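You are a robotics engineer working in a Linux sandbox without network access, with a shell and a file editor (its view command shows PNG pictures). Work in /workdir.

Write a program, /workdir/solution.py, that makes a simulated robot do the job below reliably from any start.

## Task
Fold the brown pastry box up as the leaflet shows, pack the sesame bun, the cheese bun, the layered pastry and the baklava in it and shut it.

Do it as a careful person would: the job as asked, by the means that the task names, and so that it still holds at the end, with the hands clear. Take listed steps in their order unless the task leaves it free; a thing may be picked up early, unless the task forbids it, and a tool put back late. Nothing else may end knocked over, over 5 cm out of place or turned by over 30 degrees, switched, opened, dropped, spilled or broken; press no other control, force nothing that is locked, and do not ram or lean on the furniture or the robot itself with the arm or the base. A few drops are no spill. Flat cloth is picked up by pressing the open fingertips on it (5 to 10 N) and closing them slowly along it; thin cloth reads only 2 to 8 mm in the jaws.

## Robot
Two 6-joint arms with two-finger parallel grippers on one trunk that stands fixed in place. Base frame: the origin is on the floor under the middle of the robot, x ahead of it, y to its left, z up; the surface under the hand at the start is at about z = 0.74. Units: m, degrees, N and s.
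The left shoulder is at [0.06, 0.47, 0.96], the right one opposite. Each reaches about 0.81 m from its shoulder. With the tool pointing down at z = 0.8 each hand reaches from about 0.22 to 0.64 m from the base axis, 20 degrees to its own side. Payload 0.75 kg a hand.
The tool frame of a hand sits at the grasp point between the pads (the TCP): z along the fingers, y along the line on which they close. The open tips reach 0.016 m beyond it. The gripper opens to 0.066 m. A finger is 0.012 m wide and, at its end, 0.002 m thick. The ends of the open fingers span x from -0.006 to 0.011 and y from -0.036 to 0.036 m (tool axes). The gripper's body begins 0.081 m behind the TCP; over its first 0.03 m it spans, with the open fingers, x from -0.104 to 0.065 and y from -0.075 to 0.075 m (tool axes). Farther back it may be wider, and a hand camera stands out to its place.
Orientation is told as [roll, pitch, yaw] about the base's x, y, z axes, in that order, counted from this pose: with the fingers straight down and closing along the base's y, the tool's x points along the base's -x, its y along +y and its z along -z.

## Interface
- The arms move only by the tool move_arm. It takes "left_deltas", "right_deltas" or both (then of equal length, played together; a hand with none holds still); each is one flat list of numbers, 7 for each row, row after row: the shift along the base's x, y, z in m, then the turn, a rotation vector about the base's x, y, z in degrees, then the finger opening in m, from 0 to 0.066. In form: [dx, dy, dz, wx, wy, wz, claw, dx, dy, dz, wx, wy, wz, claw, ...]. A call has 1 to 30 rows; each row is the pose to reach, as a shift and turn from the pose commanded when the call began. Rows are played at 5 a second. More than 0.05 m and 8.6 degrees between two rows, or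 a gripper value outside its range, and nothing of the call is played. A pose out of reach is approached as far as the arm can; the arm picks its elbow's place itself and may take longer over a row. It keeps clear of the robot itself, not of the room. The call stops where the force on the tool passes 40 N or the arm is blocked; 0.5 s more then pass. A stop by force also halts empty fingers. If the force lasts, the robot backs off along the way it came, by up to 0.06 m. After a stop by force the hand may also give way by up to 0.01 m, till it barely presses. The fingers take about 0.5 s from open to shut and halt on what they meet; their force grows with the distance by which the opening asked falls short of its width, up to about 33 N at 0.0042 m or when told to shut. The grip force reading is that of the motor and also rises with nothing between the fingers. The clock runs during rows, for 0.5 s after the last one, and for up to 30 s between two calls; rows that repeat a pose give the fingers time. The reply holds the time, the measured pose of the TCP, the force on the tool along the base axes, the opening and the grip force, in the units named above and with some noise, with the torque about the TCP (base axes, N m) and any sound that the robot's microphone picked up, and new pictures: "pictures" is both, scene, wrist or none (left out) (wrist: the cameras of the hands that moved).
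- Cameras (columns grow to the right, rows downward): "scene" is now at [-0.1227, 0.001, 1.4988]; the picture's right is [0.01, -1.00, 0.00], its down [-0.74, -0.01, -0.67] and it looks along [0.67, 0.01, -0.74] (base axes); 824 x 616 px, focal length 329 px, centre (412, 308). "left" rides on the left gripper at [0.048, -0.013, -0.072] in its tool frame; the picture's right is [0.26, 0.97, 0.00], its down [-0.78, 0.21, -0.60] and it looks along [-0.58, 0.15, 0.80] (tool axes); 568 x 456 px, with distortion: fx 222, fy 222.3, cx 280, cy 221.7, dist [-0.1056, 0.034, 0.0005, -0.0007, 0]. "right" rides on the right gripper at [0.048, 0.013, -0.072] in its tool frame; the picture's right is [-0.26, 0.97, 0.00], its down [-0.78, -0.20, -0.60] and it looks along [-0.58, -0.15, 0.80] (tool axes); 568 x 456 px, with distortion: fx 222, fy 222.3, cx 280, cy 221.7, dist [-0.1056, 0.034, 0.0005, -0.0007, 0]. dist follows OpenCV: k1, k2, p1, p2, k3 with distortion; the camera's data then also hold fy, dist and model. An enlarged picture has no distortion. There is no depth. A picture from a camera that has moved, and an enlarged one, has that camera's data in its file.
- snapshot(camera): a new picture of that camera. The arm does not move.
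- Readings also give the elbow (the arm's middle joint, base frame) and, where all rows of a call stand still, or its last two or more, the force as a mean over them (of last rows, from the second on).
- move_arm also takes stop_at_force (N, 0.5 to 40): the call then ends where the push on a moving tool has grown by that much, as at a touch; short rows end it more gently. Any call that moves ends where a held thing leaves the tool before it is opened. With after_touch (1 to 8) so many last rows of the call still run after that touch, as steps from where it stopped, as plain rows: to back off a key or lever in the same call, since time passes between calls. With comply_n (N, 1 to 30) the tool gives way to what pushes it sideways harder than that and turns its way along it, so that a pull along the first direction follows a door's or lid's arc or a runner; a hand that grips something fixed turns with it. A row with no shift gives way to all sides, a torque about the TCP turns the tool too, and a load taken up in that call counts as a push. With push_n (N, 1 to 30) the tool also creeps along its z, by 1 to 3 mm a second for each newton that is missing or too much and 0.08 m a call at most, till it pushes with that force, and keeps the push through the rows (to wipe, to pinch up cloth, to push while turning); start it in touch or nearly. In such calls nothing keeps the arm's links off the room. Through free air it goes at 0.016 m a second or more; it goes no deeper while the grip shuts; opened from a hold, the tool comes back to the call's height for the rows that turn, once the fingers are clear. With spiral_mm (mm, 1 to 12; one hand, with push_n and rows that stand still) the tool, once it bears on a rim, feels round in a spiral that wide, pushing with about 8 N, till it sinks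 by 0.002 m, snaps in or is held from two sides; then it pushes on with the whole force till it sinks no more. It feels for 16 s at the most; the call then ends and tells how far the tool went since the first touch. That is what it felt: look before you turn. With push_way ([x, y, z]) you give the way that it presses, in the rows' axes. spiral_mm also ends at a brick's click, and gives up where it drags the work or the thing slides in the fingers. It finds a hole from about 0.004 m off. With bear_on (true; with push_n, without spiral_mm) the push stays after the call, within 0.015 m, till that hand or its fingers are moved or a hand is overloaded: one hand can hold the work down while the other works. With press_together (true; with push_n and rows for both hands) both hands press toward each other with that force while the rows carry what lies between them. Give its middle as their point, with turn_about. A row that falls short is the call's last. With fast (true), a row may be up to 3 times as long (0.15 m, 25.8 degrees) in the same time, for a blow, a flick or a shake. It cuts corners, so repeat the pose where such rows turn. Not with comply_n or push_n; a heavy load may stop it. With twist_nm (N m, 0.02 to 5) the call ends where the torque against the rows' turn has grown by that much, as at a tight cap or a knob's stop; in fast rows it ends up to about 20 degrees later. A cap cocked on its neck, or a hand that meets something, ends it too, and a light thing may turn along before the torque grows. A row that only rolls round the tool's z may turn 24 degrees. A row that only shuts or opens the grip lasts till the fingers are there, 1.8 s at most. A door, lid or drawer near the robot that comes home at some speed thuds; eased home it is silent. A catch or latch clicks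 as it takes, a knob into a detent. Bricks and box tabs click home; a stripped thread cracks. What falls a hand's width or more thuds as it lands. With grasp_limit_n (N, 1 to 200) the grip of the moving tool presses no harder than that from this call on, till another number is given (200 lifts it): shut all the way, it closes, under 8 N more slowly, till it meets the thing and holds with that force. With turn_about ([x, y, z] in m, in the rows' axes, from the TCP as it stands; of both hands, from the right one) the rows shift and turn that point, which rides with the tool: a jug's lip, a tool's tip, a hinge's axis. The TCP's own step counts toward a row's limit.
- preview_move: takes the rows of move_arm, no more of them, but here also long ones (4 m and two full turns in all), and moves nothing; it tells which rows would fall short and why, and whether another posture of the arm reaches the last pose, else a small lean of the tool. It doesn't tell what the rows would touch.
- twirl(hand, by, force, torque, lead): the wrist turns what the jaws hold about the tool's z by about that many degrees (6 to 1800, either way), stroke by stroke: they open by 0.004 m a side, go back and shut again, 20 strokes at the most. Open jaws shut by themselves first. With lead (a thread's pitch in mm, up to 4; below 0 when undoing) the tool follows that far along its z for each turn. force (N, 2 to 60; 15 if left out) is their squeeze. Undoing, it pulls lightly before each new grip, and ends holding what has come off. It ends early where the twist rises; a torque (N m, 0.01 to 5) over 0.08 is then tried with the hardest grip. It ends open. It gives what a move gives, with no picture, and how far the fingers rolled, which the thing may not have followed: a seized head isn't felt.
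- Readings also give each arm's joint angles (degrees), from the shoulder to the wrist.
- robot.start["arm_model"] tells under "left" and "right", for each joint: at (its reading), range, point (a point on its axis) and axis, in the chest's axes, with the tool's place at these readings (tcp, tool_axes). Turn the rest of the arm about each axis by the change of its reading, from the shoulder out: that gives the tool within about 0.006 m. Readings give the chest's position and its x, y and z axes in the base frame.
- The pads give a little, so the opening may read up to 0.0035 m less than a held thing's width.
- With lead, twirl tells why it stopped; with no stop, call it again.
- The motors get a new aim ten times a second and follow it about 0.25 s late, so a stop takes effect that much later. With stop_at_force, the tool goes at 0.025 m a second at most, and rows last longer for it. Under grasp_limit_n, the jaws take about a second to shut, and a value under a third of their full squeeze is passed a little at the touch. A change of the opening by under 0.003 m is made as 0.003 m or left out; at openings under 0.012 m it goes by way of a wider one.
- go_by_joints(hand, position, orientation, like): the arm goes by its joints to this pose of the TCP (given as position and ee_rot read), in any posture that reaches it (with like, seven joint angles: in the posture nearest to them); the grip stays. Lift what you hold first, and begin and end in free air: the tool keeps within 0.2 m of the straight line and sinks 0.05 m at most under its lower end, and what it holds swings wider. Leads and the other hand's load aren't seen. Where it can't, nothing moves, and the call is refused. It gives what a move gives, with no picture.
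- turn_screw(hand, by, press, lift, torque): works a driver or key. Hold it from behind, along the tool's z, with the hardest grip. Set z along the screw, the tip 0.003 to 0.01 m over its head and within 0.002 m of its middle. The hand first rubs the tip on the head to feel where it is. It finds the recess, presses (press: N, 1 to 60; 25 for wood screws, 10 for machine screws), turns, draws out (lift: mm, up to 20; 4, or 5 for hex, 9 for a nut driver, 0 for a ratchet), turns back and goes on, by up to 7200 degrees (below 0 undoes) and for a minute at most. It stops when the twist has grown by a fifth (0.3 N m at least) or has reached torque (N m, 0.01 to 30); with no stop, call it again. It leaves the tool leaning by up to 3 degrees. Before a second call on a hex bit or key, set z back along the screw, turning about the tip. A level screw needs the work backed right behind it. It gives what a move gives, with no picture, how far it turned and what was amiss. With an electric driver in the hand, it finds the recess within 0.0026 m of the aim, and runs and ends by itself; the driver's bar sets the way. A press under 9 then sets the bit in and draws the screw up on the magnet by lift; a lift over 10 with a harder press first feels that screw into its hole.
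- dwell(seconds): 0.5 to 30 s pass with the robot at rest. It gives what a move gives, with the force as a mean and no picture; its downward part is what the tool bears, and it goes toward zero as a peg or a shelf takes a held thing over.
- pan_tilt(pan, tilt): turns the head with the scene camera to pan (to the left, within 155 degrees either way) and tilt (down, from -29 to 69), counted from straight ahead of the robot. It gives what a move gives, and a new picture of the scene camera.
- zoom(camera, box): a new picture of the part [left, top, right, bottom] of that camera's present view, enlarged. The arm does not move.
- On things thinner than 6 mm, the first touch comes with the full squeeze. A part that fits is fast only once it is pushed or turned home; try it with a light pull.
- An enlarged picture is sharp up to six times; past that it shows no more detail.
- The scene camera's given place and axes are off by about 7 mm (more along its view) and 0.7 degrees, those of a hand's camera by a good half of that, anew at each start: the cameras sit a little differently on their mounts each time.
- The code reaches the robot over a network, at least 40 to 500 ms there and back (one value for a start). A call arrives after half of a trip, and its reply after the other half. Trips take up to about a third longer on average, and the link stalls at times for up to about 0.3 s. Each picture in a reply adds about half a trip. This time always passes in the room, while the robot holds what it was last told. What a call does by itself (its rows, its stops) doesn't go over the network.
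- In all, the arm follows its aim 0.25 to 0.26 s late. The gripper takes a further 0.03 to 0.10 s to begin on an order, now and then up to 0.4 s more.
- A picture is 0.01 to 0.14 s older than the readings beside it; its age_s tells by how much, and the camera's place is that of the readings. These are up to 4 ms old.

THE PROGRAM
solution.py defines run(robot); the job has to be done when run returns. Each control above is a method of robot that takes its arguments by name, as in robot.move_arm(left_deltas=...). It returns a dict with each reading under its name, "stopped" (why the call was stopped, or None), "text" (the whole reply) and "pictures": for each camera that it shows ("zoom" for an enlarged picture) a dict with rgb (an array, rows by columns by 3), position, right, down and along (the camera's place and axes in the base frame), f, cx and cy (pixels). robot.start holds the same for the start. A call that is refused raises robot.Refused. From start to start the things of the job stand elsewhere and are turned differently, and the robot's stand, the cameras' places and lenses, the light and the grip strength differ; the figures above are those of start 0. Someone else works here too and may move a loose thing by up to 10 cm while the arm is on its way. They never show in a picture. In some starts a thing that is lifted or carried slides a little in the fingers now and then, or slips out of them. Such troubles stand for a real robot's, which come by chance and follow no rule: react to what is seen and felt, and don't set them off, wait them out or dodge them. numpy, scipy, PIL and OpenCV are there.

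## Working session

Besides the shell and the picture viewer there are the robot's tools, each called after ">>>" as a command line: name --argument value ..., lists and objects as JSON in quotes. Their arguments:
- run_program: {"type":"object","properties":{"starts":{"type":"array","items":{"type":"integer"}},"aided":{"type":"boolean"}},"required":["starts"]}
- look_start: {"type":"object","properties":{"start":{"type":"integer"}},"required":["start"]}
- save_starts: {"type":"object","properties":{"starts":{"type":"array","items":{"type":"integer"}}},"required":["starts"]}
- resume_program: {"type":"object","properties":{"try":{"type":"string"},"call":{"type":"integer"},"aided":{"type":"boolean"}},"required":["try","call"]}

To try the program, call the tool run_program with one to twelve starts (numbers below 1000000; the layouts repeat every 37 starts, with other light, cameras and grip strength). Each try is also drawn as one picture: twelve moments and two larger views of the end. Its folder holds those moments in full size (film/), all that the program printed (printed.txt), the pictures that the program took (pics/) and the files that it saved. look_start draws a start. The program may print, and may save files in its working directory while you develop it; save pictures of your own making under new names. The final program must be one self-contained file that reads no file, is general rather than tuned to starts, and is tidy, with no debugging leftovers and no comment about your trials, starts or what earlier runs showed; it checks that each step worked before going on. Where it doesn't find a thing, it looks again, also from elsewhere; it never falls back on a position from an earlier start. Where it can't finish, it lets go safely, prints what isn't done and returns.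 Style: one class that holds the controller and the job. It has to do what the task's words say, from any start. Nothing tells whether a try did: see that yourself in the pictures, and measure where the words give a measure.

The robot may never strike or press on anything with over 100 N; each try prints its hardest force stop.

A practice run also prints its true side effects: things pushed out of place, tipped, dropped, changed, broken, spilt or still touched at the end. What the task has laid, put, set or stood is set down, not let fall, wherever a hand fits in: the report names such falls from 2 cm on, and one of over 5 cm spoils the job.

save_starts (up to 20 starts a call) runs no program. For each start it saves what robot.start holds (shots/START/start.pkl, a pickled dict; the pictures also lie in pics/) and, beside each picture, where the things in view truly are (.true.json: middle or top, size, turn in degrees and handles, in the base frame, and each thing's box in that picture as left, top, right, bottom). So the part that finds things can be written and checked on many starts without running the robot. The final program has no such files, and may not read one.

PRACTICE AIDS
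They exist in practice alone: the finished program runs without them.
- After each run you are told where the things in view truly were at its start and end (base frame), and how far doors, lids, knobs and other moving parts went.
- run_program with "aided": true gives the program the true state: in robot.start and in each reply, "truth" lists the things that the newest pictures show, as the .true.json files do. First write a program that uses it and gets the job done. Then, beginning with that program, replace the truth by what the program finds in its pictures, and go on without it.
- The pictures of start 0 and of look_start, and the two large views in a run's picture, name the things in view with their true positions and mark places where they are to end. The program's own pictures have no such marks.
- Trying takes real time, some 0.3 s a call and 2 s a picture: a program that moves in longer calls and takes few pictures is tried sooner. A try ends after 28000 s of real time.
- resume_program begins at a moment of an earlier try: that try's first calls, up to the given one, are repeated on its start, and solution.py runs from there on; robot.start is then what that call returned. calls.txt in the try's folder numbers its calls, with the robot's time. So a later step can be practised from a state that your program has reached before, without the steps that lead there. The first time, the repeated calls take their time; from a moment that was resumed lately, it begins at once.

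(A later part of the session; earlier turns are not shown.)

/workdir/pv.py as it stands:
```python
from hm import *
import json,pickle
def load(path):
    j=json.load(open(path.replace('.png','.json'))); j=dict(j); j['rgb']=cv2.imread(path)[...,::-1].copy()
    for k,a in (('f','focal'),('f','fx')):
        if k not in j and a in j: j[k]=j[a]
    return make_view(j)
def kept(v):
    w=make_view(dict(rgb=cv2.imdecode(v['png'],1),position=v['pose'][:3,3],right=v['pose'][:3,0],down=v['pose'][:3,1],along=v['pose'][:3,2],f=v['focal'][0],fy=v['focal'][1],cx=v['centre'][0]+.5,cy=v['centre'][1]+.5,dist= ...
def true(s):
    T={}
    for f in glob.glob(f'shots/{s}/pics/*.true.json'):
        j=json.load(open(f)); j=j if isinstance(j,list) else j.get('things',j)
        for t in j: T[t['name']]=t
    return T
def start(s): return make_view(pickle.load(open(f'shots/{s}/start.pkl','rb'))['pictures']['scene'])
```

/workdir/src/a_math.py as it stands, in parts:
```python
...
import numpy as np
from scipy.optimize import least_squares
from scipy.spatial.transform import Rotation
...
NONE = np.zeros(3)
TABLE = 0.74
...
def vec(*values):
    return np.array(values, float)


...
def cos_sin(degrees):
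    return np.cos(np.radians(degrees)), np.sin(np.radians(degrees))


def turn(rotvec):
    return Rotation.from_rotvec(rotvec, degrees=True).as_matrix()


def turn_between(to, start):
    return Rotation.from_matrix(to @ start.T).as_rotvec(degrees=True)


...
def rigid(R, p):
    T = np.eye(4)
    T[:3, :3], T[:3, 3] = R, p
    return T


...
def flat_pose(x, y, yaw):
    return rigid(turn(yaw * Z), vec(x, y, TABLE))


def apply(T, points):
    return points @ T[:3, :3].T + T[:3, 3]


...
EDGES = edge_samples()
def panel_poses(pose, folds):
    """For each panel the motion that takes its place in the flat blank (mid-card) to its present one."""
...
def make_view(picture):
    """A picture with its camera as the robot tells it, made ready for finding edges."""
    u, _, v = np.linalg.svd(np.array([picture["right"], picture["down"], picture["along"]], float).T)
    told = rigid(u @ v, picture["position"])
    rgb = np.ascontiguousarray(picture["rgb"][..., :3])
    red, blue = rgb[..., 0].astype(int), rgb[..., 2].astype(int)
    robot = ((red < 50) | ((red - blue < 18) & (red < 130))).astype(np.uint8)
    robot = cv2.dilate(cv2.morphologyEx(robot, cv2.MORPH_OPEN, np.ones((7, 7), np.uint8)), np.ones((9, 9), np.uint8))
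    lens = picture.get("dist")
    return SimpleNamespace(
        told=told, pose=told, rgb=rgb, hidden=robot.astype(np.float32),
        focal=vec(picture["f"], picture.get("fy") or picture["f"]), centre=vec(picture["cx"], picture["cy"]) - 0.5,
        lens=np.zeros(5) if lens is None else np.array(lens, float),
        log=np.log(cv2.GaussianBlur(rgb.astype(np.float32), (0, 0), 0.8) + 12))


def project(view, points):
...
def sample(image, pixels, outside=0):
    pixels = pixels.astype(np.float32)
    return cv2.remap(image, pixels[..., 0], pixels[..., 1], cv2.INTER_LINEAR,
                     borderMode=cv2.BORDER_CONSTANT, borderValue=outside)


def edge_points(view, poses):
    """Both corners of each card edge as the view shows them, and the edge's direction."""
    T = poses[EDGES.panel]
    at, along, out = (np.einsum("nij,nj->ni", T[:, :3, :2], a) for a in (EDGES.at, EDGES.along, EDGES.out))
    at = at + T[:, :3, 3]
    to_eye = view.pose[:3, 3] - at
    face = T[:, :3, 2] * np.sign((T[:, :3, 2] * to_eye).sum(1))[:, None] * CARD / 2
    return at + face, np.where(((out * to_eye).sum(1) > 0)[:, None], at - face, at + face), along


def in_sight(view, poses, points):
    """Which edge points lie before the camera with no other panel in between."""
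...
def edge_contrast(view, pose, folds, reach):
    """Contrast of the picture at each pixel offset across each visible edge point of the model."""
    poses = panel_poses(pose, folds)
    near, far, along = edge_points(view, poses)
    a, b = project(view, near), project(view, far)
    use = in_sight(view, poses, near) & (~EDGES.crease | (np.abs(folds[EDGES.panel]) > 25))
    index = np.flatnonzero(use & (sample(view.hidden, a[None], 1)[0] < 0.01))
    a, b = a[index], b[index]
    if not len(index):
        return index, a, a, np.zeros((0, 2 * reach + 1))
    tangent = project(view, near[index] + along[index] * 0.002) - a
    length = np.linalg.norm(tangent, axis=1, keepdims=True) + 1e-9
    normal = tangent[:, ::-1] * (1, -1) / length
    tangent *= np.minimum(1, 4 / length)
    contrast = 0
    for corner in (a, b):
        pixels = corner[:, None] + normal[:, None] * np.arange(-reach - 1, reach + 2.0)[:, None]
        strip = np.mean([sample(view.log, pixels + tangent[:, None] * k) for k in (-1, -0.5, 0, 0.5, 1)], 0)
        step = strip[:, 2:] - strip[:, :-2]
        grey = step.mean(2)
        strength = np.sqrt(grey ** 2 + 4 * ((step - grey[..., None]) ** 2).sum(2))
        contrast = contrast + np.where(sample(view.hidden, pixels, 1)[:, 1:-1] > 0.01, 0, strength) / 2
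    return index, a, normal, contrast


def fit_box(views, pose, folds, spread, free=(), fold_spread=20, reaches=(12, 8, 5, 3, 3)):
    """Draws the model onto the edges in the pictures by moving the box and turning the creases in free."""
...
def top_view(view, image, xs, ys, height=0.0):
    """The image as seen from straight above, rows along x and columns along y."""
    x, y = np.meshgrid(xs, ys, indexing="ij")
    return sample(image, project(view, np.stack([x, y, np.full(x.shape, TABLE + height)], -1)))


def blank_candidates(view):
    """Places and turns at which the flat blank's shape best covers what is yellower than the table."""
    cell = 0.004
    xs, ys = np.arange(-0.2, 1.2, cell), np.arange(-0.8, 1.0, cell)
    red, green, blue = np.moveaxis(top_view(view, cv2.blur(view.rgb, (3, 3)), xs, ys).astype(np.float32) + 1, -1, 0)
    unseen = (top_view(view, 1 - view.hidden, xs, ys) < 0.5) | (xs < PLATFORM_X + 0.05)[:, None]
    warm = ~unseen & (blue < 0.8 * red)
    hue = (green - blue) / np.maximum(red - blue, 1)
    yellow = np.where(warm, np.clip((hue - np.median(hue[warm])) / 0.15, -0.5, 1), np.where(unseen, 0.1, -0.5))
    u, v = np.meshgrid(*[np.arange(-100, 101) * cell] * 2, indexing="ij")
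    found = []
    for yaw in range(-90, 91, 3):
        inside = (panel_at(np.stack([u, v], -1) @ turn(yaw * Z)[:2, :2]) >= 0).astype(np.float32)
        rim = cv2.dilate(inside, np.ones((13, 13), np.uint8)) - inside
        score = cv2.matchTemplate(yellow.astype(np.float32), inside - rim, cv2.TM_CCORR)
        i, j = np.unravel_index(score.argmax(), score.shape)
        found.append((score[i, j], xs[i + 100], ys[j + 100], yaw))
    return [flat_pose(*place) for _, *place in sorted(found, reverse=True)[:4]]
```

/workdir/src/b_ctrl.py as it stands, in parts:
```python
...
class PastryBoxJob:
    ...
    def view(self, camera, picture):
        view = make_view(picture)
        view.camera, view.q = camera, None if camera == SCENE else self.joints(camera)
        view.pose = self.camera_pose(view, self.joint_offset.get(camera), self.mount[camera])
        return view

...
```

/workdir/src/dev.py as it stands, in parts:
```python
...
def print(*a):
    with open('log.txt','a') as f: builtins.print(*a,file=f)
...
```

View /workdir/m.png

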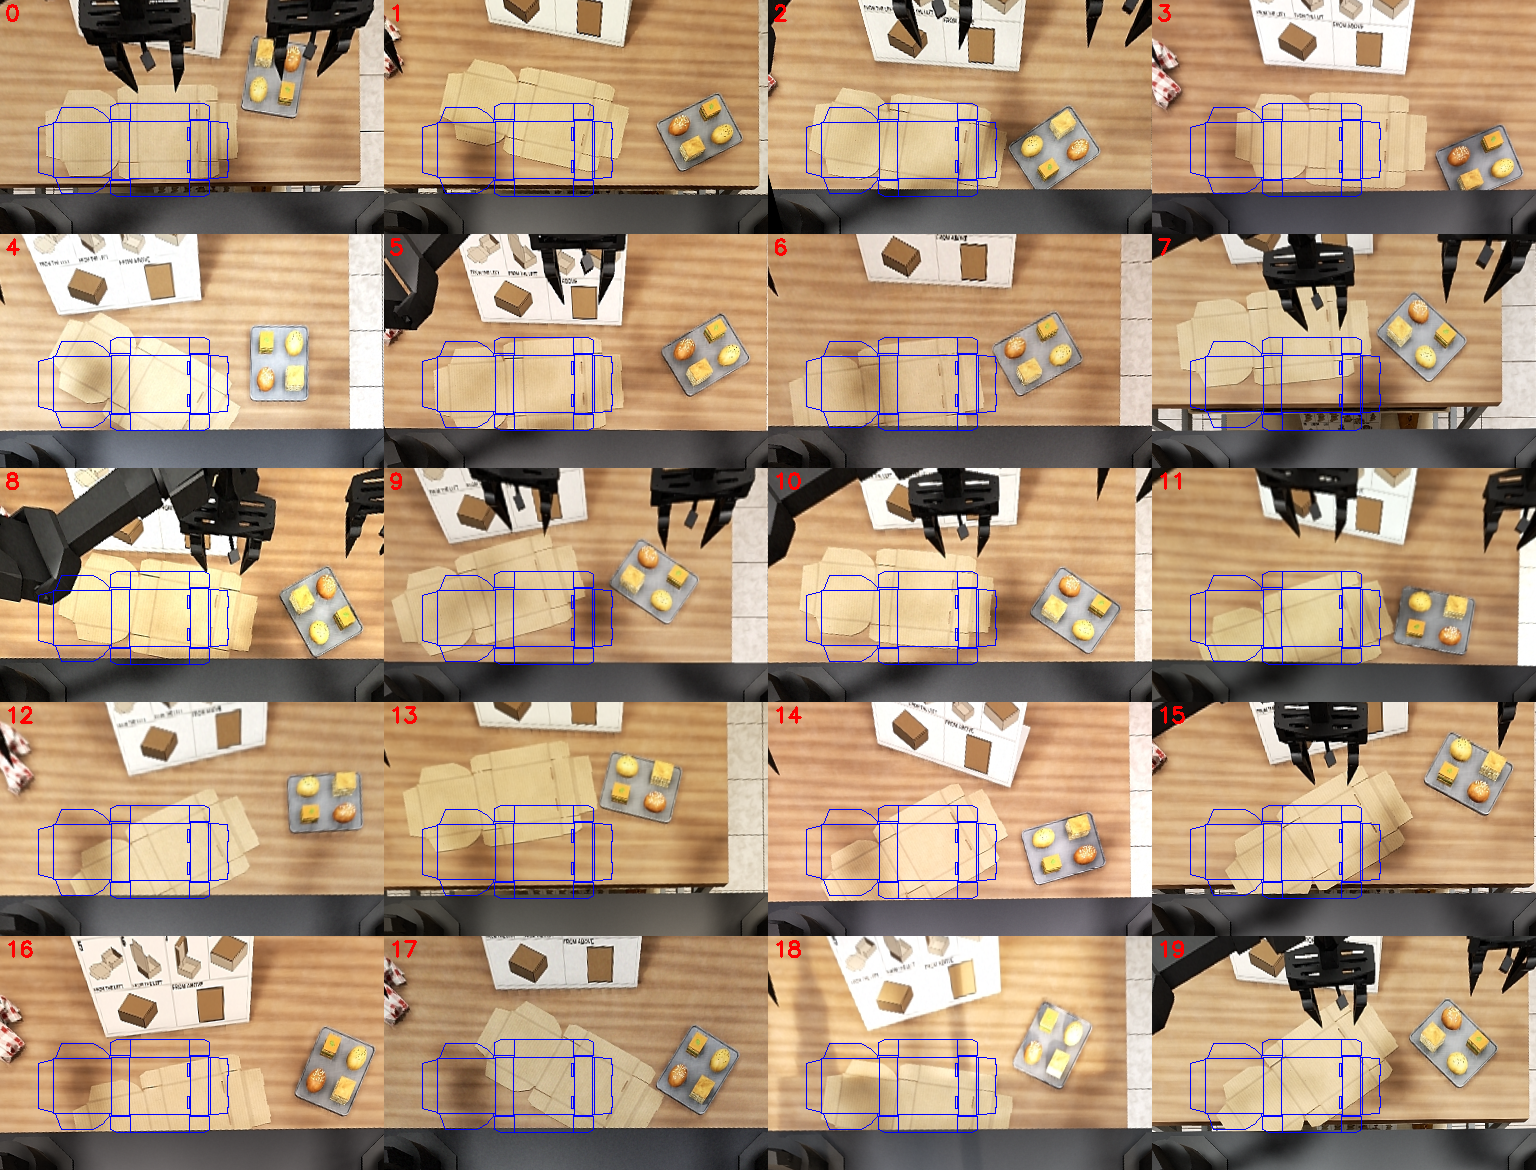

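```bash
cd /workdir
python3 - <<'E'
s=open('src/a_math.py').read()
i=s.index('def blank_candidates')
s=s[:i]+'''def search_box(view, pose, folds, span, yaws):
    """Shifts the model over the table and gives the places where most of its edges meet edges of the picture."""
    cell, ways = 0.003, 12
    xs, ys = (np.arange(-span - 0.45, span + 0.45, cell) + middle for middle in pose[:2, 3])
    picture = cv2.GaussianBlur(top_view(view, view.log, xs, ys), (0, 0), 0.7)
    seen = cv2.erode(top_view(view, 1 - view.hidden, xs, ys), np.ones((5, 5))) > 0.5
    along_x, along_y = np.gradient(picture, axis=(0, 1))
    across = np.array([contrast_of(2 * (c * along_y - s * along_x)) for c, s in zip(*cos_sin(np.arange(ways) * 180 / ways))])
    edges = [cv2.dilate(np.clip(edge / 0.08, 0, 1) * seen, np.ones((3, 3))) for edge in across - np.roll(across, ways // 2, 0)]
    edges = [(edge - cv2.blur(edge, (21, 21))) * seen for edge in edges]
    eye, shifts, found = view.pose[:3, 3], np.arange(-span, span, 2 * cell), []
    for yaw in yaws:
        turned = rigid(turn(yaw * Z) @ pose[:3, :3], pose[:3, 3])
        poses = panel_poses(turned, folds)
        points, _, along = edge_points(view, poses)
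        use = np.flatnonzero(in_sight(view, poses, points) & (~EDGES.crease | (np.abs(folds[EDGES.panel]) > 25)))[::2]
        score = np.zeros((len(shifts), len(shifts)))
        for ray, way in zip(points[use] - eye, along[use]):
            scale, way = (TABLE - eye[2]) / ray[2], way - ray * way[2] / ray[2]
            rows, columns = (np.round((eye[k] + (ray[k] + shifts) * scale - axis[0]) / cell).astype(int)
                             for k, axis in enumerate((xs, ys)))
            edge = edges[round(np.arctan2(way[1], way[0]) / np.pi * ways) % ways]
            score += edge.take(rows, 0, mode="clip").take(columns, 1, mode="clip")
        i, j = np.unravel_index(score.argmax(), score.shape)
        found.append((score[i, j], rigid(turned[:3, :3], turned[:3, 3] + vec(shifts[i], shifts[j], 0))))
    return [place for _, place in sorted(found, key=lambda item: -item[0])[:4]]
'''
s=s.replace('''def edge_points(view''','''def contrast_of(step):
    """Strength of a step in log colour; a change of hue counts more than one of brightness."""
    grey = step.mean(-1)
    return np.sqrt(grey ** 2 + 4 * ((step - grey[..., None]) ** 2).sum(-1))


def edge_points(view''')
s=s.replace('''        step = strip[:, 2:] - strip[:, :-2]
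        grey = step.mean(2)
        strength = np.sqrt(grey ** 2 + 4 * ((step - grey[..., None]) ** 2).sum(2))
''','''        strength = contrast_of(strip[:, 2:] - strip[:, :-2])
''')
open('src/a_math.py','w').write(s)
E
cat > t18.py <<'E'
from pv import *
import time
for s in range(20):
    T=true(s)['brown pastry box']
    for f in glob.glob(f'runs/070_start{s}/pics/002_scene.png')+[None]:
        v=load(f) if f else start(s); t=time.time()
        c=search_box(v,flat_pose(.42,.1,0),np.zeros(15),.4,range(-90,91,2))
        fits=[fit_box([v],p,np.zeros(15),(0.01, 0.01, 0.01, 0.5, 0.5, 3),reaches=(6,4,3,3)) for p in c]
        b=max(fits,key=lambda f:f.hits)
        print(s,'head' if f else 'start',(b.pose[:2,3]-T['centre'][:2])*1e3,'%.1f'%(turn_between(b.pose[:3,:3],np.eye(3))[2]-T['yaw']),'q %.2f'%b.quality,[int(f.hits) for f in fits],'%.1fs'%(time.time()-t))
E
python3 t18.py
```

```text
0 start [ 4.6 11.7] 0.8 q 0.94 [402, 402, 402, 403] 2.3s
1 head [9.  0.5] -0.4 q 0.96 [433, 433, 433, 433] 2.1s
1 start [10.9 -2.1] -0.5 q 0.95 [355, 355, 357, 354] 2.1s
2 start [11.6  0.9] 0.3 q 0.95 [364, 364, 365, 364] 2.0s
3 head [8.8 1.4] 0.4 q 0.95 [429, 429, 429, 429] 2.1s
3 start [5.8 0.4] 0.5 q 0.95 [356, 357, 357, 354] 2.2s
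4 head [-6.8 -2.2] 0.3 q 0.97 [328, 327, 327, 327] 2.2s
4 start [-7.   3.3] 0.3 q 0.96 [321, 321, 323, 322] 2.2s
5 start [ -2.3 -10.4] -0.8 q 0.93 [335, 338, 334, 337] 2.2s
6 head [ 6.5 -6.8] 0.2 q 0.92 [284, 284, 282, 281] 2.0s
6 start [ 7.3 -6.9] 0.1 q 0.95 [281, 283, 282, 287] 2.0s
7 start [-4.9 -3.7] 0.8 q 0.94 [354, 354, 354, 352] 2.2s
8 start [ 2.5 15.2] -0.4 q 0.97 [346, 347, 347, 346] 2.0s
9 start [ 0.8 -1.2] -0.6 q 0.94 [422, 421, 421, 420] 2.1s
10 start [ 1.  -4.7] 0.5 q 0.94 [422, 422, 422, 422] 2.1s
11 start [-0.3 -6.4] -1.0 q 0.92 [267, 267, 266, 271] 2.0s
12 head [ 7.9 -4.6] 0.2 q 0.91 [296, 297, 297, 298] 2.0s
12 start [ 4.4 -6. ] 0.2 q 0.90 [293, 294, 292, 296] 2.0s
13 head [6.2 9.1] 0.4 q 0.90 [405, 405, 405, 406] 2.2s
13 start [ 5.4 10.1] 0.4 q 0.92 [360, 361, 360, 361] 2.2s
14 head [-5.8  2.9] 0.9 q 0.93 [340, 340, 341, 340] 2.2s
14 start [-6.4  4. ] 0.9 q 0.93 [338, 340, 337, 339] 2.2s
15 start [ 9.  -4.3] 0.2 q 0.99 [373, 371, 372, 372] 2.1s
16 head [-4.3  3.1] 0.6 q 0.93 [242, 242, 242, 242] 2.0s
16 start [-2.9  5.8] 0.5 q 0.94 [238, 239, 237, 239] 2.3s
17 head [ 7.8 10.7] -0.0 q 0.97 [351, 348, 352, 349] 2.2s
17 start [9.2 9.8] -0.1 q 0.97 [315, 315, 315, 314] 2.2s
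18 head [4.6 6.6] 0.0 q 0.95 [235, 234, 237, 207] 2.2s
18 start [3.2 7.4] 0.1 q 0.95 [233, 232, 233, 199] 2.0s
19 start [2.3 8.3] 0.3 q 0.97 [344, 342, 344, 346] 2.1s
```

```bash
cd /workdir; cat > src/ab_pastry.py <<'E'


# ---------------------------------------------------------------- pastries

PASTRY_BASE = 0.003                       # pan and card lift a pastry by about as much


def pastry_kind(name, width, length, height, domed):
    """A convex model: a dome on an oval or a block, with its length along y."""
    if domed:
        c, s = cos_sin(np.arange(0, 360, 15))
        rings = ((0.0, 0.88), (0.15, 0.98), (0.3, 1.0), (0.5, 0.95), (0.7, 0.8), (0.87, 0.56), (1.0, 0.15))
        points = np.vstack([np.c_[c * radius, s * radius, np.full(len(c), 2 * z)] for z, radius in rings])
    else:
        points = np.array([(x, y, z) for x in (-1, 1) for y in (-1, 1) for z in (0, 2)])
    return SimpleNamespace(name=name, width=width, length=length, height=height,
                           points=points * (width / 2, length / 2, height / 2) + PASTRY_BASE * Z)


BUN = pastry_kind("bun", 0.051, 0.066, 0.03, True)
LAYERED = pastry_kind("layered pastry", 0.046, 0.056, 0.027, False)
BAKLAVA = pastry_kind("baklava", 0.038, 0.048, 0.025, False)


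def yellowness(log):
    return (log[..., 0] + log[..., 1]) / 2 - log[..., 2]


def pastry_match(view, kind, place):
    """How well a pastry at (x, y, yaw) explains the picture: from 0 to about 1 for an outline that is yellower within."""
    points = apply(flat_pose(*place), kind.points)
    hull = cv2.convexHull(project(view, points).astype(np.float32))[:, 0]
    hull = np.vstack([hull, hull[:1]])
    run = np.r_[0, np.cumsum(np.linalg.norm(np.diff(hull, axis=0), axis=1))]
    outline = np.column_stack([np.interp(np.linspace(0, run[-1], 72, endpoint=False), run, column) for column in hull.T])
    outward = (np.roll(outline, -1, 0) - np.roll(outline, 1, 0))[:, ::-1] * (1, -1)
    outward *= view.focal[0] / np.linalg.norm(points[0] - view.pose[:3, 3]) / (np.linalg.norm(outward, axis=1)[:, None] + 1e-9)
    offsets = outward * vec(0.0008, 0.0018, 0.004)[:, None, None]
    step = sample(view.log, outline - offsets) - sample(view.log, outline + offsets)
    match = 0.7 * np.tanh(yellowness(step) / 0.3) + 0.3 * np.tanh(contrast_of(step) / 0.3)
    unseen = sample(view.hidden, outline + offsets, 1) > 0.01
    return np.where(unseen, 0.3, match).mean()


def fit_pastry(view, kind, xy):
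    """The place and turn near xy at which a kind of pastry matches best."""
    def misfit(change):
        return -pastry_match(view, kind, (*(xy + change[:2] / 1000), change[2] * 3))

    start = min((vec(0, 0, yaw / 3) for yaw in range(0, 180, 15)), key=misfit)
    for size in (5, 2):
        result = minimize(misfit, start, method="Nelder-Mead",
                          options=dict(initial_simplex=start + np.vstack([NONE, np.eye(3) * size]), xatol=0.2, fatol=0.002))
        start = result.x
    return SimpleNamespace(kind=kind, xy=xy + start[:2] / 1000, yaw=start[2] * 3, match=-result.fun)


def find_pastries(view, middle, span):
    """All that looks like a pastry within span of a point, the best first."""
    cell = 0.002
    xs, ys = (np.arange(-span, span, cell) + x for x in middle[:2])
    seen = top_view(view, 1 - view.hidden, xs, ys, 0.02) > 0.5
    yellow = top_view(view, yellowness(view.log), xs, ys, 0.02)
    yellow = np.where(seen, yellow, np.median(yellow[seen]) if seen.any() else 0).astype(np.float32)
    blob = cv2.GaussianBlur(yellow, (0, 0), 0.012 / cell) - cv2.GaussianBlur(yellow, (0, 0), 0.022 / cell)
    rows, columns = np.nonzero((blob == cv2.dilate(blob, np.ones((15, 15)))) & (blob > 0.02) & seen)
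    fits = [fit_pastry(view, kind, vec(xs[rows[k]], ys[columns[k]]))
            for k in np.argsort(-blob[rows, columns])[:10] for kind in (BUN, LAYERED, BAKLAVA)]
    found = []
    for fit in sorted(fits, key=lambda fit: -fit.match):
        if fit.match > 0.4 and all(np.linalg.norm(fit.xy - other.xy) > 0.035 for other in found):
            found.append(fit)
    return found
E
sed -i 's/from scipy.optimize import least_squares/from scipy.optimize import least_squares, minimize/' src/a_math.py
git mv 2>/dev/null; mv src/ab_pastry.py src/b_pastry.py; mv src/c_job.py src/d_job.py; mv src/b_ctrl.py src/c_ctrl.py; ls src
cat > t19.py <<'E'
from pv import *
import time
N=('sesame bun','cheese bun','layered pastry','baklava'); ims=[]
for s in (1,3,6,12,13,14,16,17,18):
    d=pickle.load(open(f'runs/070_start{s}/data.pkl','rb')); T=d['T']
    for w in d['views']:
        if w['tag'] in('box',): continue
        v=kept(w); t=time.time()
        if w['tag']=='head': f=find_pastries(v,(.45,-.1),.45)
        else: f=find_pastries(v,T['pastry pan']['centre'],.2)
        o=''
        for p in f:
            n=min(N,key=lambda n:np.linalg.norm(p.xy-T[n]['centre'][:2])); e=(p.xy-T[n]['centre'][:2])*1e3
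            if w['tag'] in N and n!=w['tag']: continue
            o+=' | %s%s %.2f'%(p.kind.name[:3],'' if p.kind.name in n else '!!'+n[:3],p.match)+(' %.0f,%.0f,%.0f'%(*e,(p.yaw-T[n]['yaw']+90)%180-90) if np.linalg.norm(e)<30 else ' FALSE')
        print(s,w['tag'][:4],o,'%.1fs'%(time.time()-t))
        if w['tag']=='pan' or (s in (1,18,14) and w['tag']=='sesame bun'):
            im=v.rgb[...,::-1].copy()
            for p in f: cv2.polylines(im,[cv2.convexHull(project(v,apply(flat_pose(*p.xy,p.yaw),p.kind.points)).astype(np.int32))],True,(255,0,0),1)
            c=project(v,np.array([T['pastry pan']['centre']]))[0].astype(int); ims.append(cv2.getRectSubPix(im,(390,330),(float(c[0]),float(c[1]))))
cv2.imwrite('m.png',np.vstack([np.hstack(ims[i:i+4]) for i in range(0,12,4)]))
E
python3 t19.py
```

```text
a_math.py
b_pastry.py
c_ctrl.py
d_job.py
dev.py
1 head  | bun 0.79 -5,-6,0 | bun 0.79 -6,-6,-3 | bak 0.77 -5,-5,1 | lay 0.62 -7,-5,0 | bak!!ses 0.51 FALSE | lay!!ses 0.43 FALSE | lay!!ses 0.42 FALSE | bak!!ses 0.42 FALSE 0.9s
1 pan  | bun 0.70 -5,-5,0 | bun!!bak 0.64 -4,-8,28 | bun 0.64 -4,-7,1 | bak!!lay 0.63 1,-7,-1 0.8s
1 sesa  | bun 0.77 -6,-5,4 0.8s
1 bakl  | bak 0.45 -13,-1,90 0.8s
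1 chee  | bun 0.62 -7,-2,4 0.8s
3 head  | bun 0.79 -1,-5,1 | bak 0.66 0,-3,1 | bak!!ses 0.48 FALSE | bak!!lay 0.44 2,-13,-88 | bak!!ses 0.43 -7,1,-84 0.8s
3 pan  | bun 0.86 -0,-5,1 | bak 0.69 -1,-3,-0 | bak!!lay 0.53 2,-13,-88 0.7s
3 sesa  | bun 0.67 -1,-4,6 0.8s
3 bakl  | bak 0.57 -1,-1,-1 0.5s
3 chee  | bun 0.81 -0,-3,-3 0.8s
6 head  | bun 0.77 2,-7,0 | bun!!bak 0.70 4,-10,1 | bun 0.68 -0,-9,-5 | lay 0.53 -1,-6,-1 | bak 0.45 FALSE | lay!!ses 0.44 FALSE 0.8s
6 pan  | bun!!bak 0.78 3,-9,-6 | bun 0.77 1,-9,-0 | bak!!lay 0.67 9,-8,-1 | bak!!ses 0.63 -6,-5,-63 0.8s
6 sesa  | bun 0.90 1,-7,1 0.8s
6 bakl  | bak 0.85 -1,-6,-0 0.8s
6 chee  | bun 0.90 -1,-6,1 0.8s
12 head  | bak 0.68 -2,-4,-3 | bun 0.66 -1,-5,5 | bun 0.60 -1,-4,-2 | lay 0.40 0,-4,-2 0.8s
12 pan  | bun 0.94 -2,-4,-0 | bak 0.70 -4,-4,-1 | lay 0.70 -3,-4,-0 | lay!!ses 0.44 -10,1,32 0.8s
12 sesa  | bun 0.82 -3,-2,-2 0.8s
12 bakl  | bak 0.65 -3,-2,-0 0.8s
12 chee  | bun 0.72 -5,-1,3 0.9s
13 head  | bun 0.72 2,-5,2 | bak 0.71 3,-4,-0 | bun 0.66 3,-4,-0 | lay 0.42 3,-4,3 | lay!!che 0.41 FALSE 0.8s
13 pan  | bak 0.87 1,-3,-1 | bak!!che 0.67 -2,-4,-32 | bak!!che 0.53 FALSE | bak!!lay 0.52 5,4,89 | bun 0.49 -3,0,-52 0.9s
13 sesa  | bun 0.81 -0,-4,2 0.7s
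13 bakl  | bak 0.82 2,-4,0 0.8s
13 chee  | bun 0.77 0,-4,-1 | bak!!che 0.41 FALSE 0.8s
14 head  | bun 0.80 1,-6,5 | bak 0.78 0,-4,-0 | bun 0.74 1,-5,-1 | lay 0.62 2,-5,-1 | lay!!che 0.50 FALSE | bak!!che 0.49 FALSE | bun 0.45 FALSE 0.8s
14 pan  | bun 0.94 1,-5,1 | bak 0.85 0,-4,-1 | lay 0.84 1,-6,0 | bun 0.47 -4,1,58 0.8s
14 sesa  | bun 0.70 -3,-3,6 0.9s
14 bakl  | bak 0.62 -1,-2,-0 0.9s
14 chee  | bun 0.49 -1,3,-42 0.8s
16 head  | bun 0.81 3,-2,2 | bun 0.75 4,-3,2 | bak 0.75 4,-2,1 | bak!!lay 0.56 10,-7,-89 | bak 0.49 FALSE | lay!!bak 0.45 FALSE | lay!!ses 0.44 FALSE | bun!!bak 0.40 FALSE 0.9s
16 pan  | bun 0.85 4,-4,3 | bak 0.70 4,-2,-0 | bak!!lay 0.70 11,-7,-89 0.9s
16 sesa  | bun 0.97 2,2,-2 0.6s
16 bakl  | bak 0.67 3,1,2 0.8s
16 chee  | bun 0.94 3,1,-1 0.9s
17 head  | bun 0.80 2,-7,3 | bak 0.77 2,-7,-0 | bun 0.59 1,-6,0 | bak!!lay 0.58 8,-12,-89 | lay!!ses 0.43 FALSE 0.9s
17 pan  | bak!!lay 0.60 10,-11,90 | bak 0.59 1,-7,4 | bun 0.58 3,-8,5 | bak!!ses 0.41 -2,-6,-31 0.8s
17 sesa  | bun 0.67 -2,-5,6 0.7s
17 bakl  | bak 0.66 -1,-6,0 0.8s
17 chee  | bun 0.73 -3,-5,-0 0.7s
18 head  | bun 0.61 -6,-1,3 | bak 0.55 -4,0,0 | bun!!bak 0.45 FALSE | bak!!lay 0.44 7,-5,88 | lay!!ses 0.41 FALSE 0.8s
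18 pan  | bun 0.92 -4,-1,2 | bak 0.82 -4,-0,1 | bun 0.81 -4,-2,3 | bun!!lay 0.46 9,-4,69 0.8s
18 sesa  | bun 0.81 -7,-0,3 0.8s
18 bakl  | bak 0.64 -4,-1,-1 0.8s
18 chee  | bun 0.64 -5,-0,-2 0.9s
```

View /workdir/m.png

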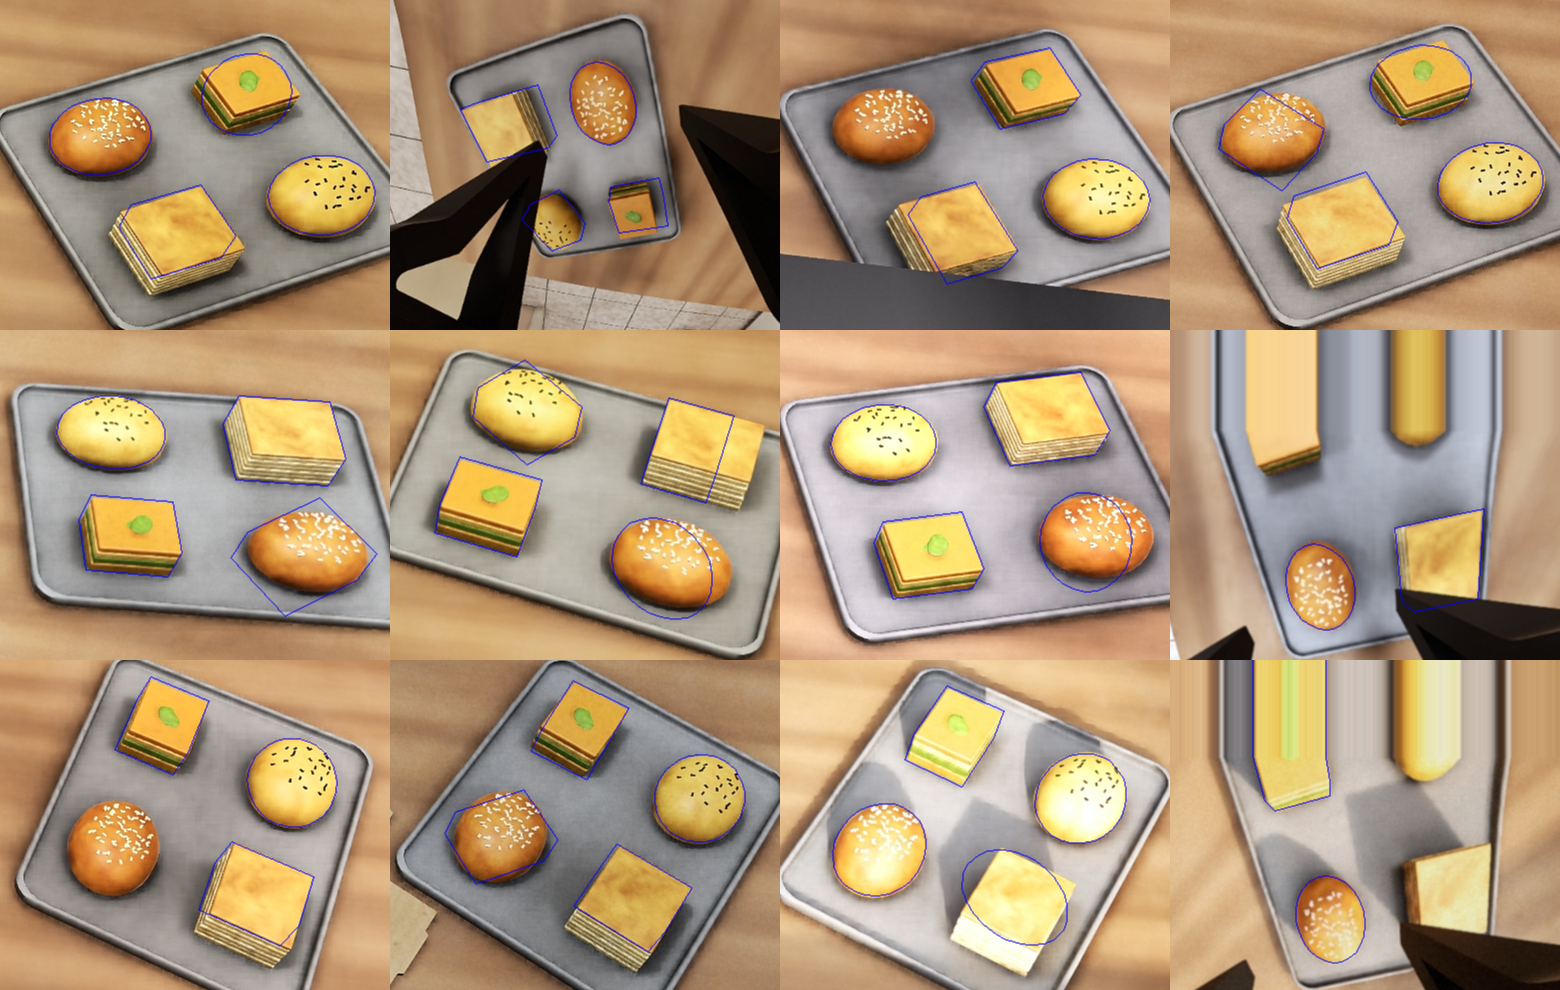

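```bash
cd /workdir; cat > t20.py <<'E'
from pv import *
np.set_printoptions(precision=2)
N=('sesame bun','cheese bun','layered pastry','baklava')
for s in (1,3,6,12,13,14,16,17,18):
    d=pickle.load(open(f'runs/070_start{s}/data.pkl','rb')); T=d['T']; off=d['box'][:3,3]-T['brown pastry box']['centre']; off[2]=0
    for w in d['views'][2:4]:
        v=kept(w); S=yellowness(v.log); H=v.log[...,0]-v.log[...,1]
        def at(c,r=.01):
            g=np.stack(np.meshgrid(np.linspace(-r,r,21),np.linspace(-r,r,21),[0]),-1).reshape(-1,3)+c+off; px=project(v,g)[None]
            return '%5.2f/%.2f'%(np.median(sample(S,px)),np.median(sample(H,px)))
        c=np.array(T['pastry pan']['centre']); 
        xs,ys=np.arange(-.25,.25,.005)+c[0],np.arange(-.25,.25,.005)+c[1]; tv=top_view(v,S,xs,ys); tv=tv[tv>.3]
        b=np.array(T['baklava']['centre'])+off+[0,0,.013]; g=np.stack(np.meshgrid(np.linspace(-.015,.015,21),np.linspace(-.015,.015,21),[0]),-1).reshape(-1,3)+b
        print(s,w['tag'][:3],'pan',at(c),'wood %.2f'%np.median(tv),*[n[:3]+' '+at(np.array(T[n]['centre'])+[0,0,.01]) for n in N],'green %.2f'%np.percentile(sample(H,project(v,g)[None]),3))
E
python3 t20.py; ls runs/068*/pics | tail -8
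```

```text
1 pan pan  0.06/0.02 wood 0.49 ses  0.69/0.24 che  0.76/0.13 lay  0.86/0.20 bak  1.04/0.23 green -0.19
1 ses pan  0.02/0.02 wood 0.44 ses  0.63/0.27 che  0.68/0.16 lay  0.59/0.17 bak  0.89/0.30 green -0.17
3 pan pan -0.01/0.02 wood 0.39 ses  0.59/0.28 che  0.44/0.05 lay  0.74/0.22 bak  0.94/0.26 green -0.19
3 ses pan -0.03/-0.02 wood 0.36 ses  0.51/0.22 che  0.50/0.10 lay  0.49/0.13 bak  0.66/0.16 green -0.14
6 pan pan  0.03/0.04 wood 0.43 ses  0.58/0.22 che  0.54/0.09 lay  0.66/0.18 bak  0.92/0.21 green -0.12
6 ses pan  0.02/0.01 wood 0.40 ses  0.58/0.22 che  0.58/0.13 lay  0.64/0.19 bak  0.84/0.24 green -0.15
12 pan pan -0.01/-0.01 wood 0.39 ses  0.48/0.17 che  0.48/0.04 lay  0.72/0.17 bak  1.00/0.24 green -0.21
12 ses pan  0.02/0.01 wood 0.37 ses  0.54/0.22 che  0.00/0.00 lay  0.78/0.22 bak  0.00/0.00 green 0.00
13 pan pan  0.07/0.02 wood 0.49 ses  0.60/0.19 che  0.59/0.06 lay  0.81/0.18 bak  1.02/0.23 green -0.15
13 ses pan  0.11/0.06 wood 0.44 ses  0.64/0.29 che  0.00/0.00 lay  0.72/0.20 bak  0.00/0.00 green -0.10
14 pan pan -0.01/0.03 wood 0.36 ses  0.59/0.23 che  0.39/0.00 lay  0.75/0.17 bak  0.74/0.09 green -0.13
14 ses pan -0.08/-0.03 wood 0.34 ses  0.47/0.22 che  0.00/0.00 lay  0.70/0.17 bak  0.00/0.00 green 0.00
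16 pan pan  0.05/0.05 wood 0.43 ses  0.70/0.29 che  0.56/0.09 lay  0.66/0.16 bak  1.02/0.28 green -0.15
16 ses pan  0.00/0.01 wood 0.37 ses  0.54/0.28 che  0.00/0.00 lay  0.50/0.17 bak  0.00/0.00 green 0.00
17 pan pan -0.02/-0.01 wood 0.38 ses  0.58/0.23 che  0.64/0.12 lay  0.80/0.20 bak  0.95/0.23 green -0.21
17 ses pan -0.04/-0.02 wood 0.35 ses  0.56/0.27 che  0.00/0.00 lay  0.55/0.20 bak  0.00/0.00 green 0.00
18 pan pan -0.01/0.01 wood 0.38 ses  0.35/0.07 che  0.21/-0.00 lay  0.40/0.03 bak  0.63/0.07 green -0.09
18 ses pan  0.03/0.03 wood 0.36 ses  0.45/0.15 che  0.00/0.00 lay  0.37/0.07 bak  0.00/0.00 green 0.00
479_right.json
479_right.png
482_right.json
482_right.png
488_zoom.json
488_zoom.png
491_zoom.json
491_zoom.png
```

```bash
cd /workdir; python3 - <<'E'
s=open('src/a_math.py').read()
i=s.index('def search_box')
s=s[:i]+'''def edge_maps(view, hidden, middle, span, cell):
    """The table seen from above, as one map of edges for each of twelve directions."""
    xs, ys = (np.arange(-span, span, cell) + x for x in middle[:2])
    picture = cv2.GaussianBlur(top_view(view, view.log, xs, ys), (0, 0), 0.7)
    seen = cv2.erode(top_view(view, 1 - hidden, xs, ys), np.ones((5, 5))) > 0.5
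    along_x, along_y = np.gradient(picture, axis=(0, 1))
    across = np.array([contrast_of(2 * (c * along_y - s * along_x)) for c, s in zip(*cos_sin(np.arange(0, 180, 15)))])
    edges = [cv2.dilate(np.clip(edge / 0.08, 0, 1) * seen, np.ones((3, 3))) for edge in across - np.roll(across, 6, 0)]
    return SimpleNamespace(edges=[(edge - cv2.blur(edge, (21, 21))) * seen for edge in edges],
                           corner=(xs[0], ys[0]), cell=cell, eye=view.pose[:3, 3])


def edge_votes(maps, points, ways, shifts):
    """For each shift along x and y, how well edge points with their directions meet the edges in the maps."""
    votes = np.zeros((len(shifts), len(shifts)))
    for ray, way in zip(points - maps.eye, ways):
        scale, way = (TABLE - maps.eye[2]) / min(ray[2], -0.01), way - ray * way[2] / min(ray[2], -0.01)
        rows, columns = (np.round((maps.eye[k] + (ray[k] + shifts) * scale - maps.corner[k]) / maps.cell).astype(int)
                         for k in (0, 1))
        edge = maps.edges[round(np.degrees(np.arctan2(way[1], way[0])) / 15) % 12]
        votes += edge.take(rows, 0, mode="clip").take(columns, 1, mode="clip")
    return votes


def search_box(view, pose, folds, span, yaws):
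    """Shifts and turns the model over the table and gives the poses that meet most edges of the picture."""
    maps, shifts, found = edge_maps(view, view.hidden, pose[:3, 3], span + 0.45, 0.003), np.arange(-span, span, 0.006), []
    for yaw in yaws:
        turned = rigid(turn(yaw * Z) @ pose[:3, :3], pose[:3, 3])
        poses = panel_poses(turned, folds)
        points, _, along = edge_points(view, poses)
        use = np.flatnonzero(in_sight(view, poses, points) & (~EDGES.crease | (np.abs(folds[EDGES.panel]) > 25)))[::2]
        votes = edge_votes(maps, points[use], along[use], shifts)
        i, j = np.unravel_index(votes.argmax(), votes.shape)
        found.append((votes[i, j], rigid(turned[:3, :3], turned[:3, 3] + vec(shifts[i], shifts[j], 0))))
    return [place for _, place in sorted(found, key=lambda item: -item[0])[:4]]
'''
s=s.replace('''    robot = ((red < 50) | ((red - blue < 18) & (red < 130))).astype(np.uint8)
    robot = cv2.dilate(cv2.morphologyEx(robot, cv2.MORPH_OPEN, np.ones((7, 7), np.uint8)), np.ones((9, 9), np.uint8))
''','''    black, hidden = (cv2.dilate(cv2.morphologyEx(mask.astype(np.float32), cv2.MORPH_OPEN, np.ones((7, 7))), np.ones((9, 9)))
                     for mask in (red < 36, (red < 50) | ((red - blue < 18) & (red < 130))))
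''').replace("hidden=robot.astype(np.float32),","black=black, hidden=hidden,")
open('src/a_math.py','w').write(s)
s=open('src/b_pastry.py').read()
i=s.index('def yellowness')
s=s[:i]+'''def yellowness(log):
    return (log[..., 0] + log[..., 1]) / 2 - log[..., 2]


def pastry_outline(view, kind, place, count=60):
    """Points along the outline that a pastry at (x, y, yaw) shows to the view, and their directions."""
    points = apply(flat_pose(*place), kind.points)
    hull = cv2.convexHull(project(view, points).astype(np.float32), returnPoints=False)[:, 0]
    ring = points[np.r_[hull, hull[0]]]
    run = np.r_[0, np.cumsum(np.linalg.norm(np.diff(project(view, ring), axis=0), axis=1))]
    outline = np.column_stack([np.interp(np.linspace(0, run[-1], count, endpoint=False), run, column) for column in ring.T])
    return outline, np.roll(outline, -1, 0) - np.roll(outline, 1, 0)


def pastry_match(view, kind, place):
    """How well a pastry explains the picture, from 0 to 1: it has a sharp outline and nothing grey within."""
    points, _ = pastry_outline(view, kind, place)
    outline = project(view, points)
    outward = (np.roll(outline, -1, 0) - np.roll(outline, 1, 0))[:, ::-1] * (1, -1)
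    outward *= view.focal[0] / np.linalg.norm(points[0] - view.pose[:3, 3]) / (np.linalg.norm(outward, axis=1)[:, None] + 1e-9)
    offsets = outward * vec(0.0007, 0.0015, 0.003)[:, None, None]
    inside, outside = sample(view.log, outline - offsets), sample(view.log, outline + offsets)
    warm_inside, warm_outside = (np.clip((yellowness(side) - 0.1) / 0.15, 0, 1) for side in (inside, outside))
    match = warm_inside * (0.75 * np.tanh(contrast_of(inside - outside) / 0.3) + 0.25 * (1 - warm_outside))
    return np.where(sample(view.black, outline + offsets, 1) > 0.01, 0.35, match).mean()


def shows_green(view, xy):
    """The baklava alone has green in it."""
    grid = np.arange(-0.018, 0.018, 0.001)
    log = top_view(view, view.log, xy[0] + grid, xy[1] + grid, 0.022)
    return ((log[..., 1] - log[..., 0] > 0.04) & (yellowness(log) > 0.2)).mean() > 0.015


def fit_pastry(view, kind, place):
    start = NONE
    for size in (3, 1):
        result = minimize(lambda change: -pastry_match(view, kind, place + change * (0.001, 0.001, 3)), start, method="Nelder-Mead",
                          options=dict(initial_simplex=start + np.vstack([NONE, np.eye(3) * size]), xatol=0.2, fatol=0.002))
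        start = result.x
    x, y, yaw = place + start * (0.001, 0.001, 3)
    return SimpleNamespace(kind=kind, xy=vec(x, y), yaw=yaw, match=-result.fun)


def find_pastries(view, middle, span):
    """All that looks like a pastry within span of a point, the best first."""
    maps, shifts = edge_maps(view, view.black, middle, span + 0.1, 0.0015), np.arange(-span, span, 0.002)
    yaws, fits = np.arange(0, 180, 10), []
    for kind in (BUN, LAYERED, BAKLAVA):
        votes = np.array([edge_votes(maps, *pastry_outline(view, kind, (*middle[:2], yaw)), shifts) for yaw in yaws])
        peaks = np.argwhere(votes == maximum_filter(votes, (7, 5, 5), mode="wrap"))
        peaks = peaks[np.argsort(-votes[tuple(peaks.T)])[:150]]
        places = [vec(middle[0] + shifts[i], middle[1] + shifts[j], yaws[k]) for k, i, j in peaks]
        places = [place for place in places if shows_green(view, place) == (kind is BAKLAVA)]
        places.sort(key=lambda place: -pastry_match(view, kind, place))
        fits += [fit_pastry(view, kind, place) for place in places[:12]]
    found = []
    for fit in sorted(fits, key=lambda fit: -fit.match):
        if fit.match > 0.45 and all(np.linalg.norm(fit.xy - other.xy) > 0.035 for other in found):
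            found.append(fit)
    return found
'''
open('src/b_pastry.py','w').write(s)
E
sed -i 's/^from scipy.optimize/from scipy.ndimage import maximum_filter\nfrom scipy.optimize/' src/a_math.py
sed -i "s/if w\['tag'\] in('box',): continue/if w['tag'] in('box','head'): continue/; s/else: f=find_pastries(v,T\['pastry pan'\]\['centre'\],.2)/else: f=find_pastries(v,T['pastry pan']['centre'],.17) if w['tag']=='pan' else find_pastries(v,T[w['tag']]['centre'],.03)/" t19.py; python3 t19.py
```

```text
1 pan  | bak 0.98 -5,-5,0 | lay 0.93 -6,-5,-0 | bun 0.86 -6,-5,-3 | bun 0.86 -5,-6,-7 1.7s
1 sesa  | bun 0.90 -6,-2,1 0.8s
1 bakl  | bak 0.93 -7,-3,-1 1.0s
1 chee  | bun 0.86 -7,-4,-1 1.0s
3 pan  | bak 0.97 -1,-3,1 | bun 0.90 -2,-3,0 | lay 0.80 -1,-5,0 | lay!!ses 0.46 FALSE 1.8s
3 sesa  | bun 0.92 -2,-2,-3 0.8s
3 bakl  | bak 0.95 -1,-2,1 1.0s
3 chee  | bun 0.88 -1,-3,2 0.9s
6 pan  | bak 0.99 0,-8,-1 | lay 0.96 -0,-6,-1 | bun 0.89 1,-7,-7 | bun 0.82 0,-11,13 1.8s
6 sesa  | bun 0.89 1,-5,2 0.9s
6 bakl  | bak 0.95 -1,-6,-0 1.1s
6 chee  | bun 0.87 -2,-7,-0 1.0s
12 pan  | bak 0.98 -4,-4,-1 | bun 0.87 -3,-4,-9 | lay 0.85 -2,-4,-1 | bun 0.84 -1,-2,14 1.8s
12 sesa  | bun 0.88 -3,-1,1 0.9s
12 bakl  | bak 0.90 -3,-2,-1 1.2s
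12 chee  | bun 0.84 -4,-1,2 0.9s
13 pan  | bak 0.94 1,-3,-1 | bun 0.83 2,-4,-3 | bun 0.83 3,-5,2 | lay 0.81 1,-4,-1 | lay!!ses 0.49 FALSE 1.8s
13 sesa  | bun 0.86 -0,-3,-5 0.8s
13 bakl  | bak 0.88 1,-4,-0 1.2s
13 chee  | bun 0.83 -0,-3,-2 0.9s
14 pan  | bak 0.98 -0,-4,-0 | lay 0.96 1,-6,-0 | bun 0.53 -6,-5,-39 1.7s
14 sesa  | bun 0.91 -3,-2,-3 0.9s
14 bakl  | bak 0.96 -1,-2,0 1.1s
14 chee  | bun 0.87 -1,-3,-3 0.9s
16 pan  | bak 0.95 3,-2,2 | lay 0.95 3,-3,1 | bun 0.86 1,-1,-2 | bun 0.86 5,-4,2 | lay 0.48 FALSE 1.8s
16 sesa  | bun 0.90 3,2,-3 0.9s
16 bakl  | bak 0.93 3,1,1 1.2s
16 chee  | bun 0.87 3,0,-1 1.0s
17 pan  | bak 0.96 2,-7,-0 | lay 0.95 1,-7,1 | bun 0.89 0,-6,7 | bun 0.89 3,-7,-1 1.8s
17 sesa  | bun 0.94 -1,-6,3 0.9s
17 bakl  | bak 0.97 -1,-6,0 1.2s
17 chee  | bun 0.92 -2,-6,2 0.9s
18 pan  | bak 0.93 -5,0,-0 | bun 0.85 -7,-1,-8 | bun 0.81 -3,-2,2 | lay 0.72 -5,0,-0 1.8s
18 sesa  | bun 0.87 -6,-1,6 1.0s
18 bakl  | bak 0.89 -4,-0,1 1.2s
18 chee  | bun 0.70 -2,-0,-9 0.9s
```

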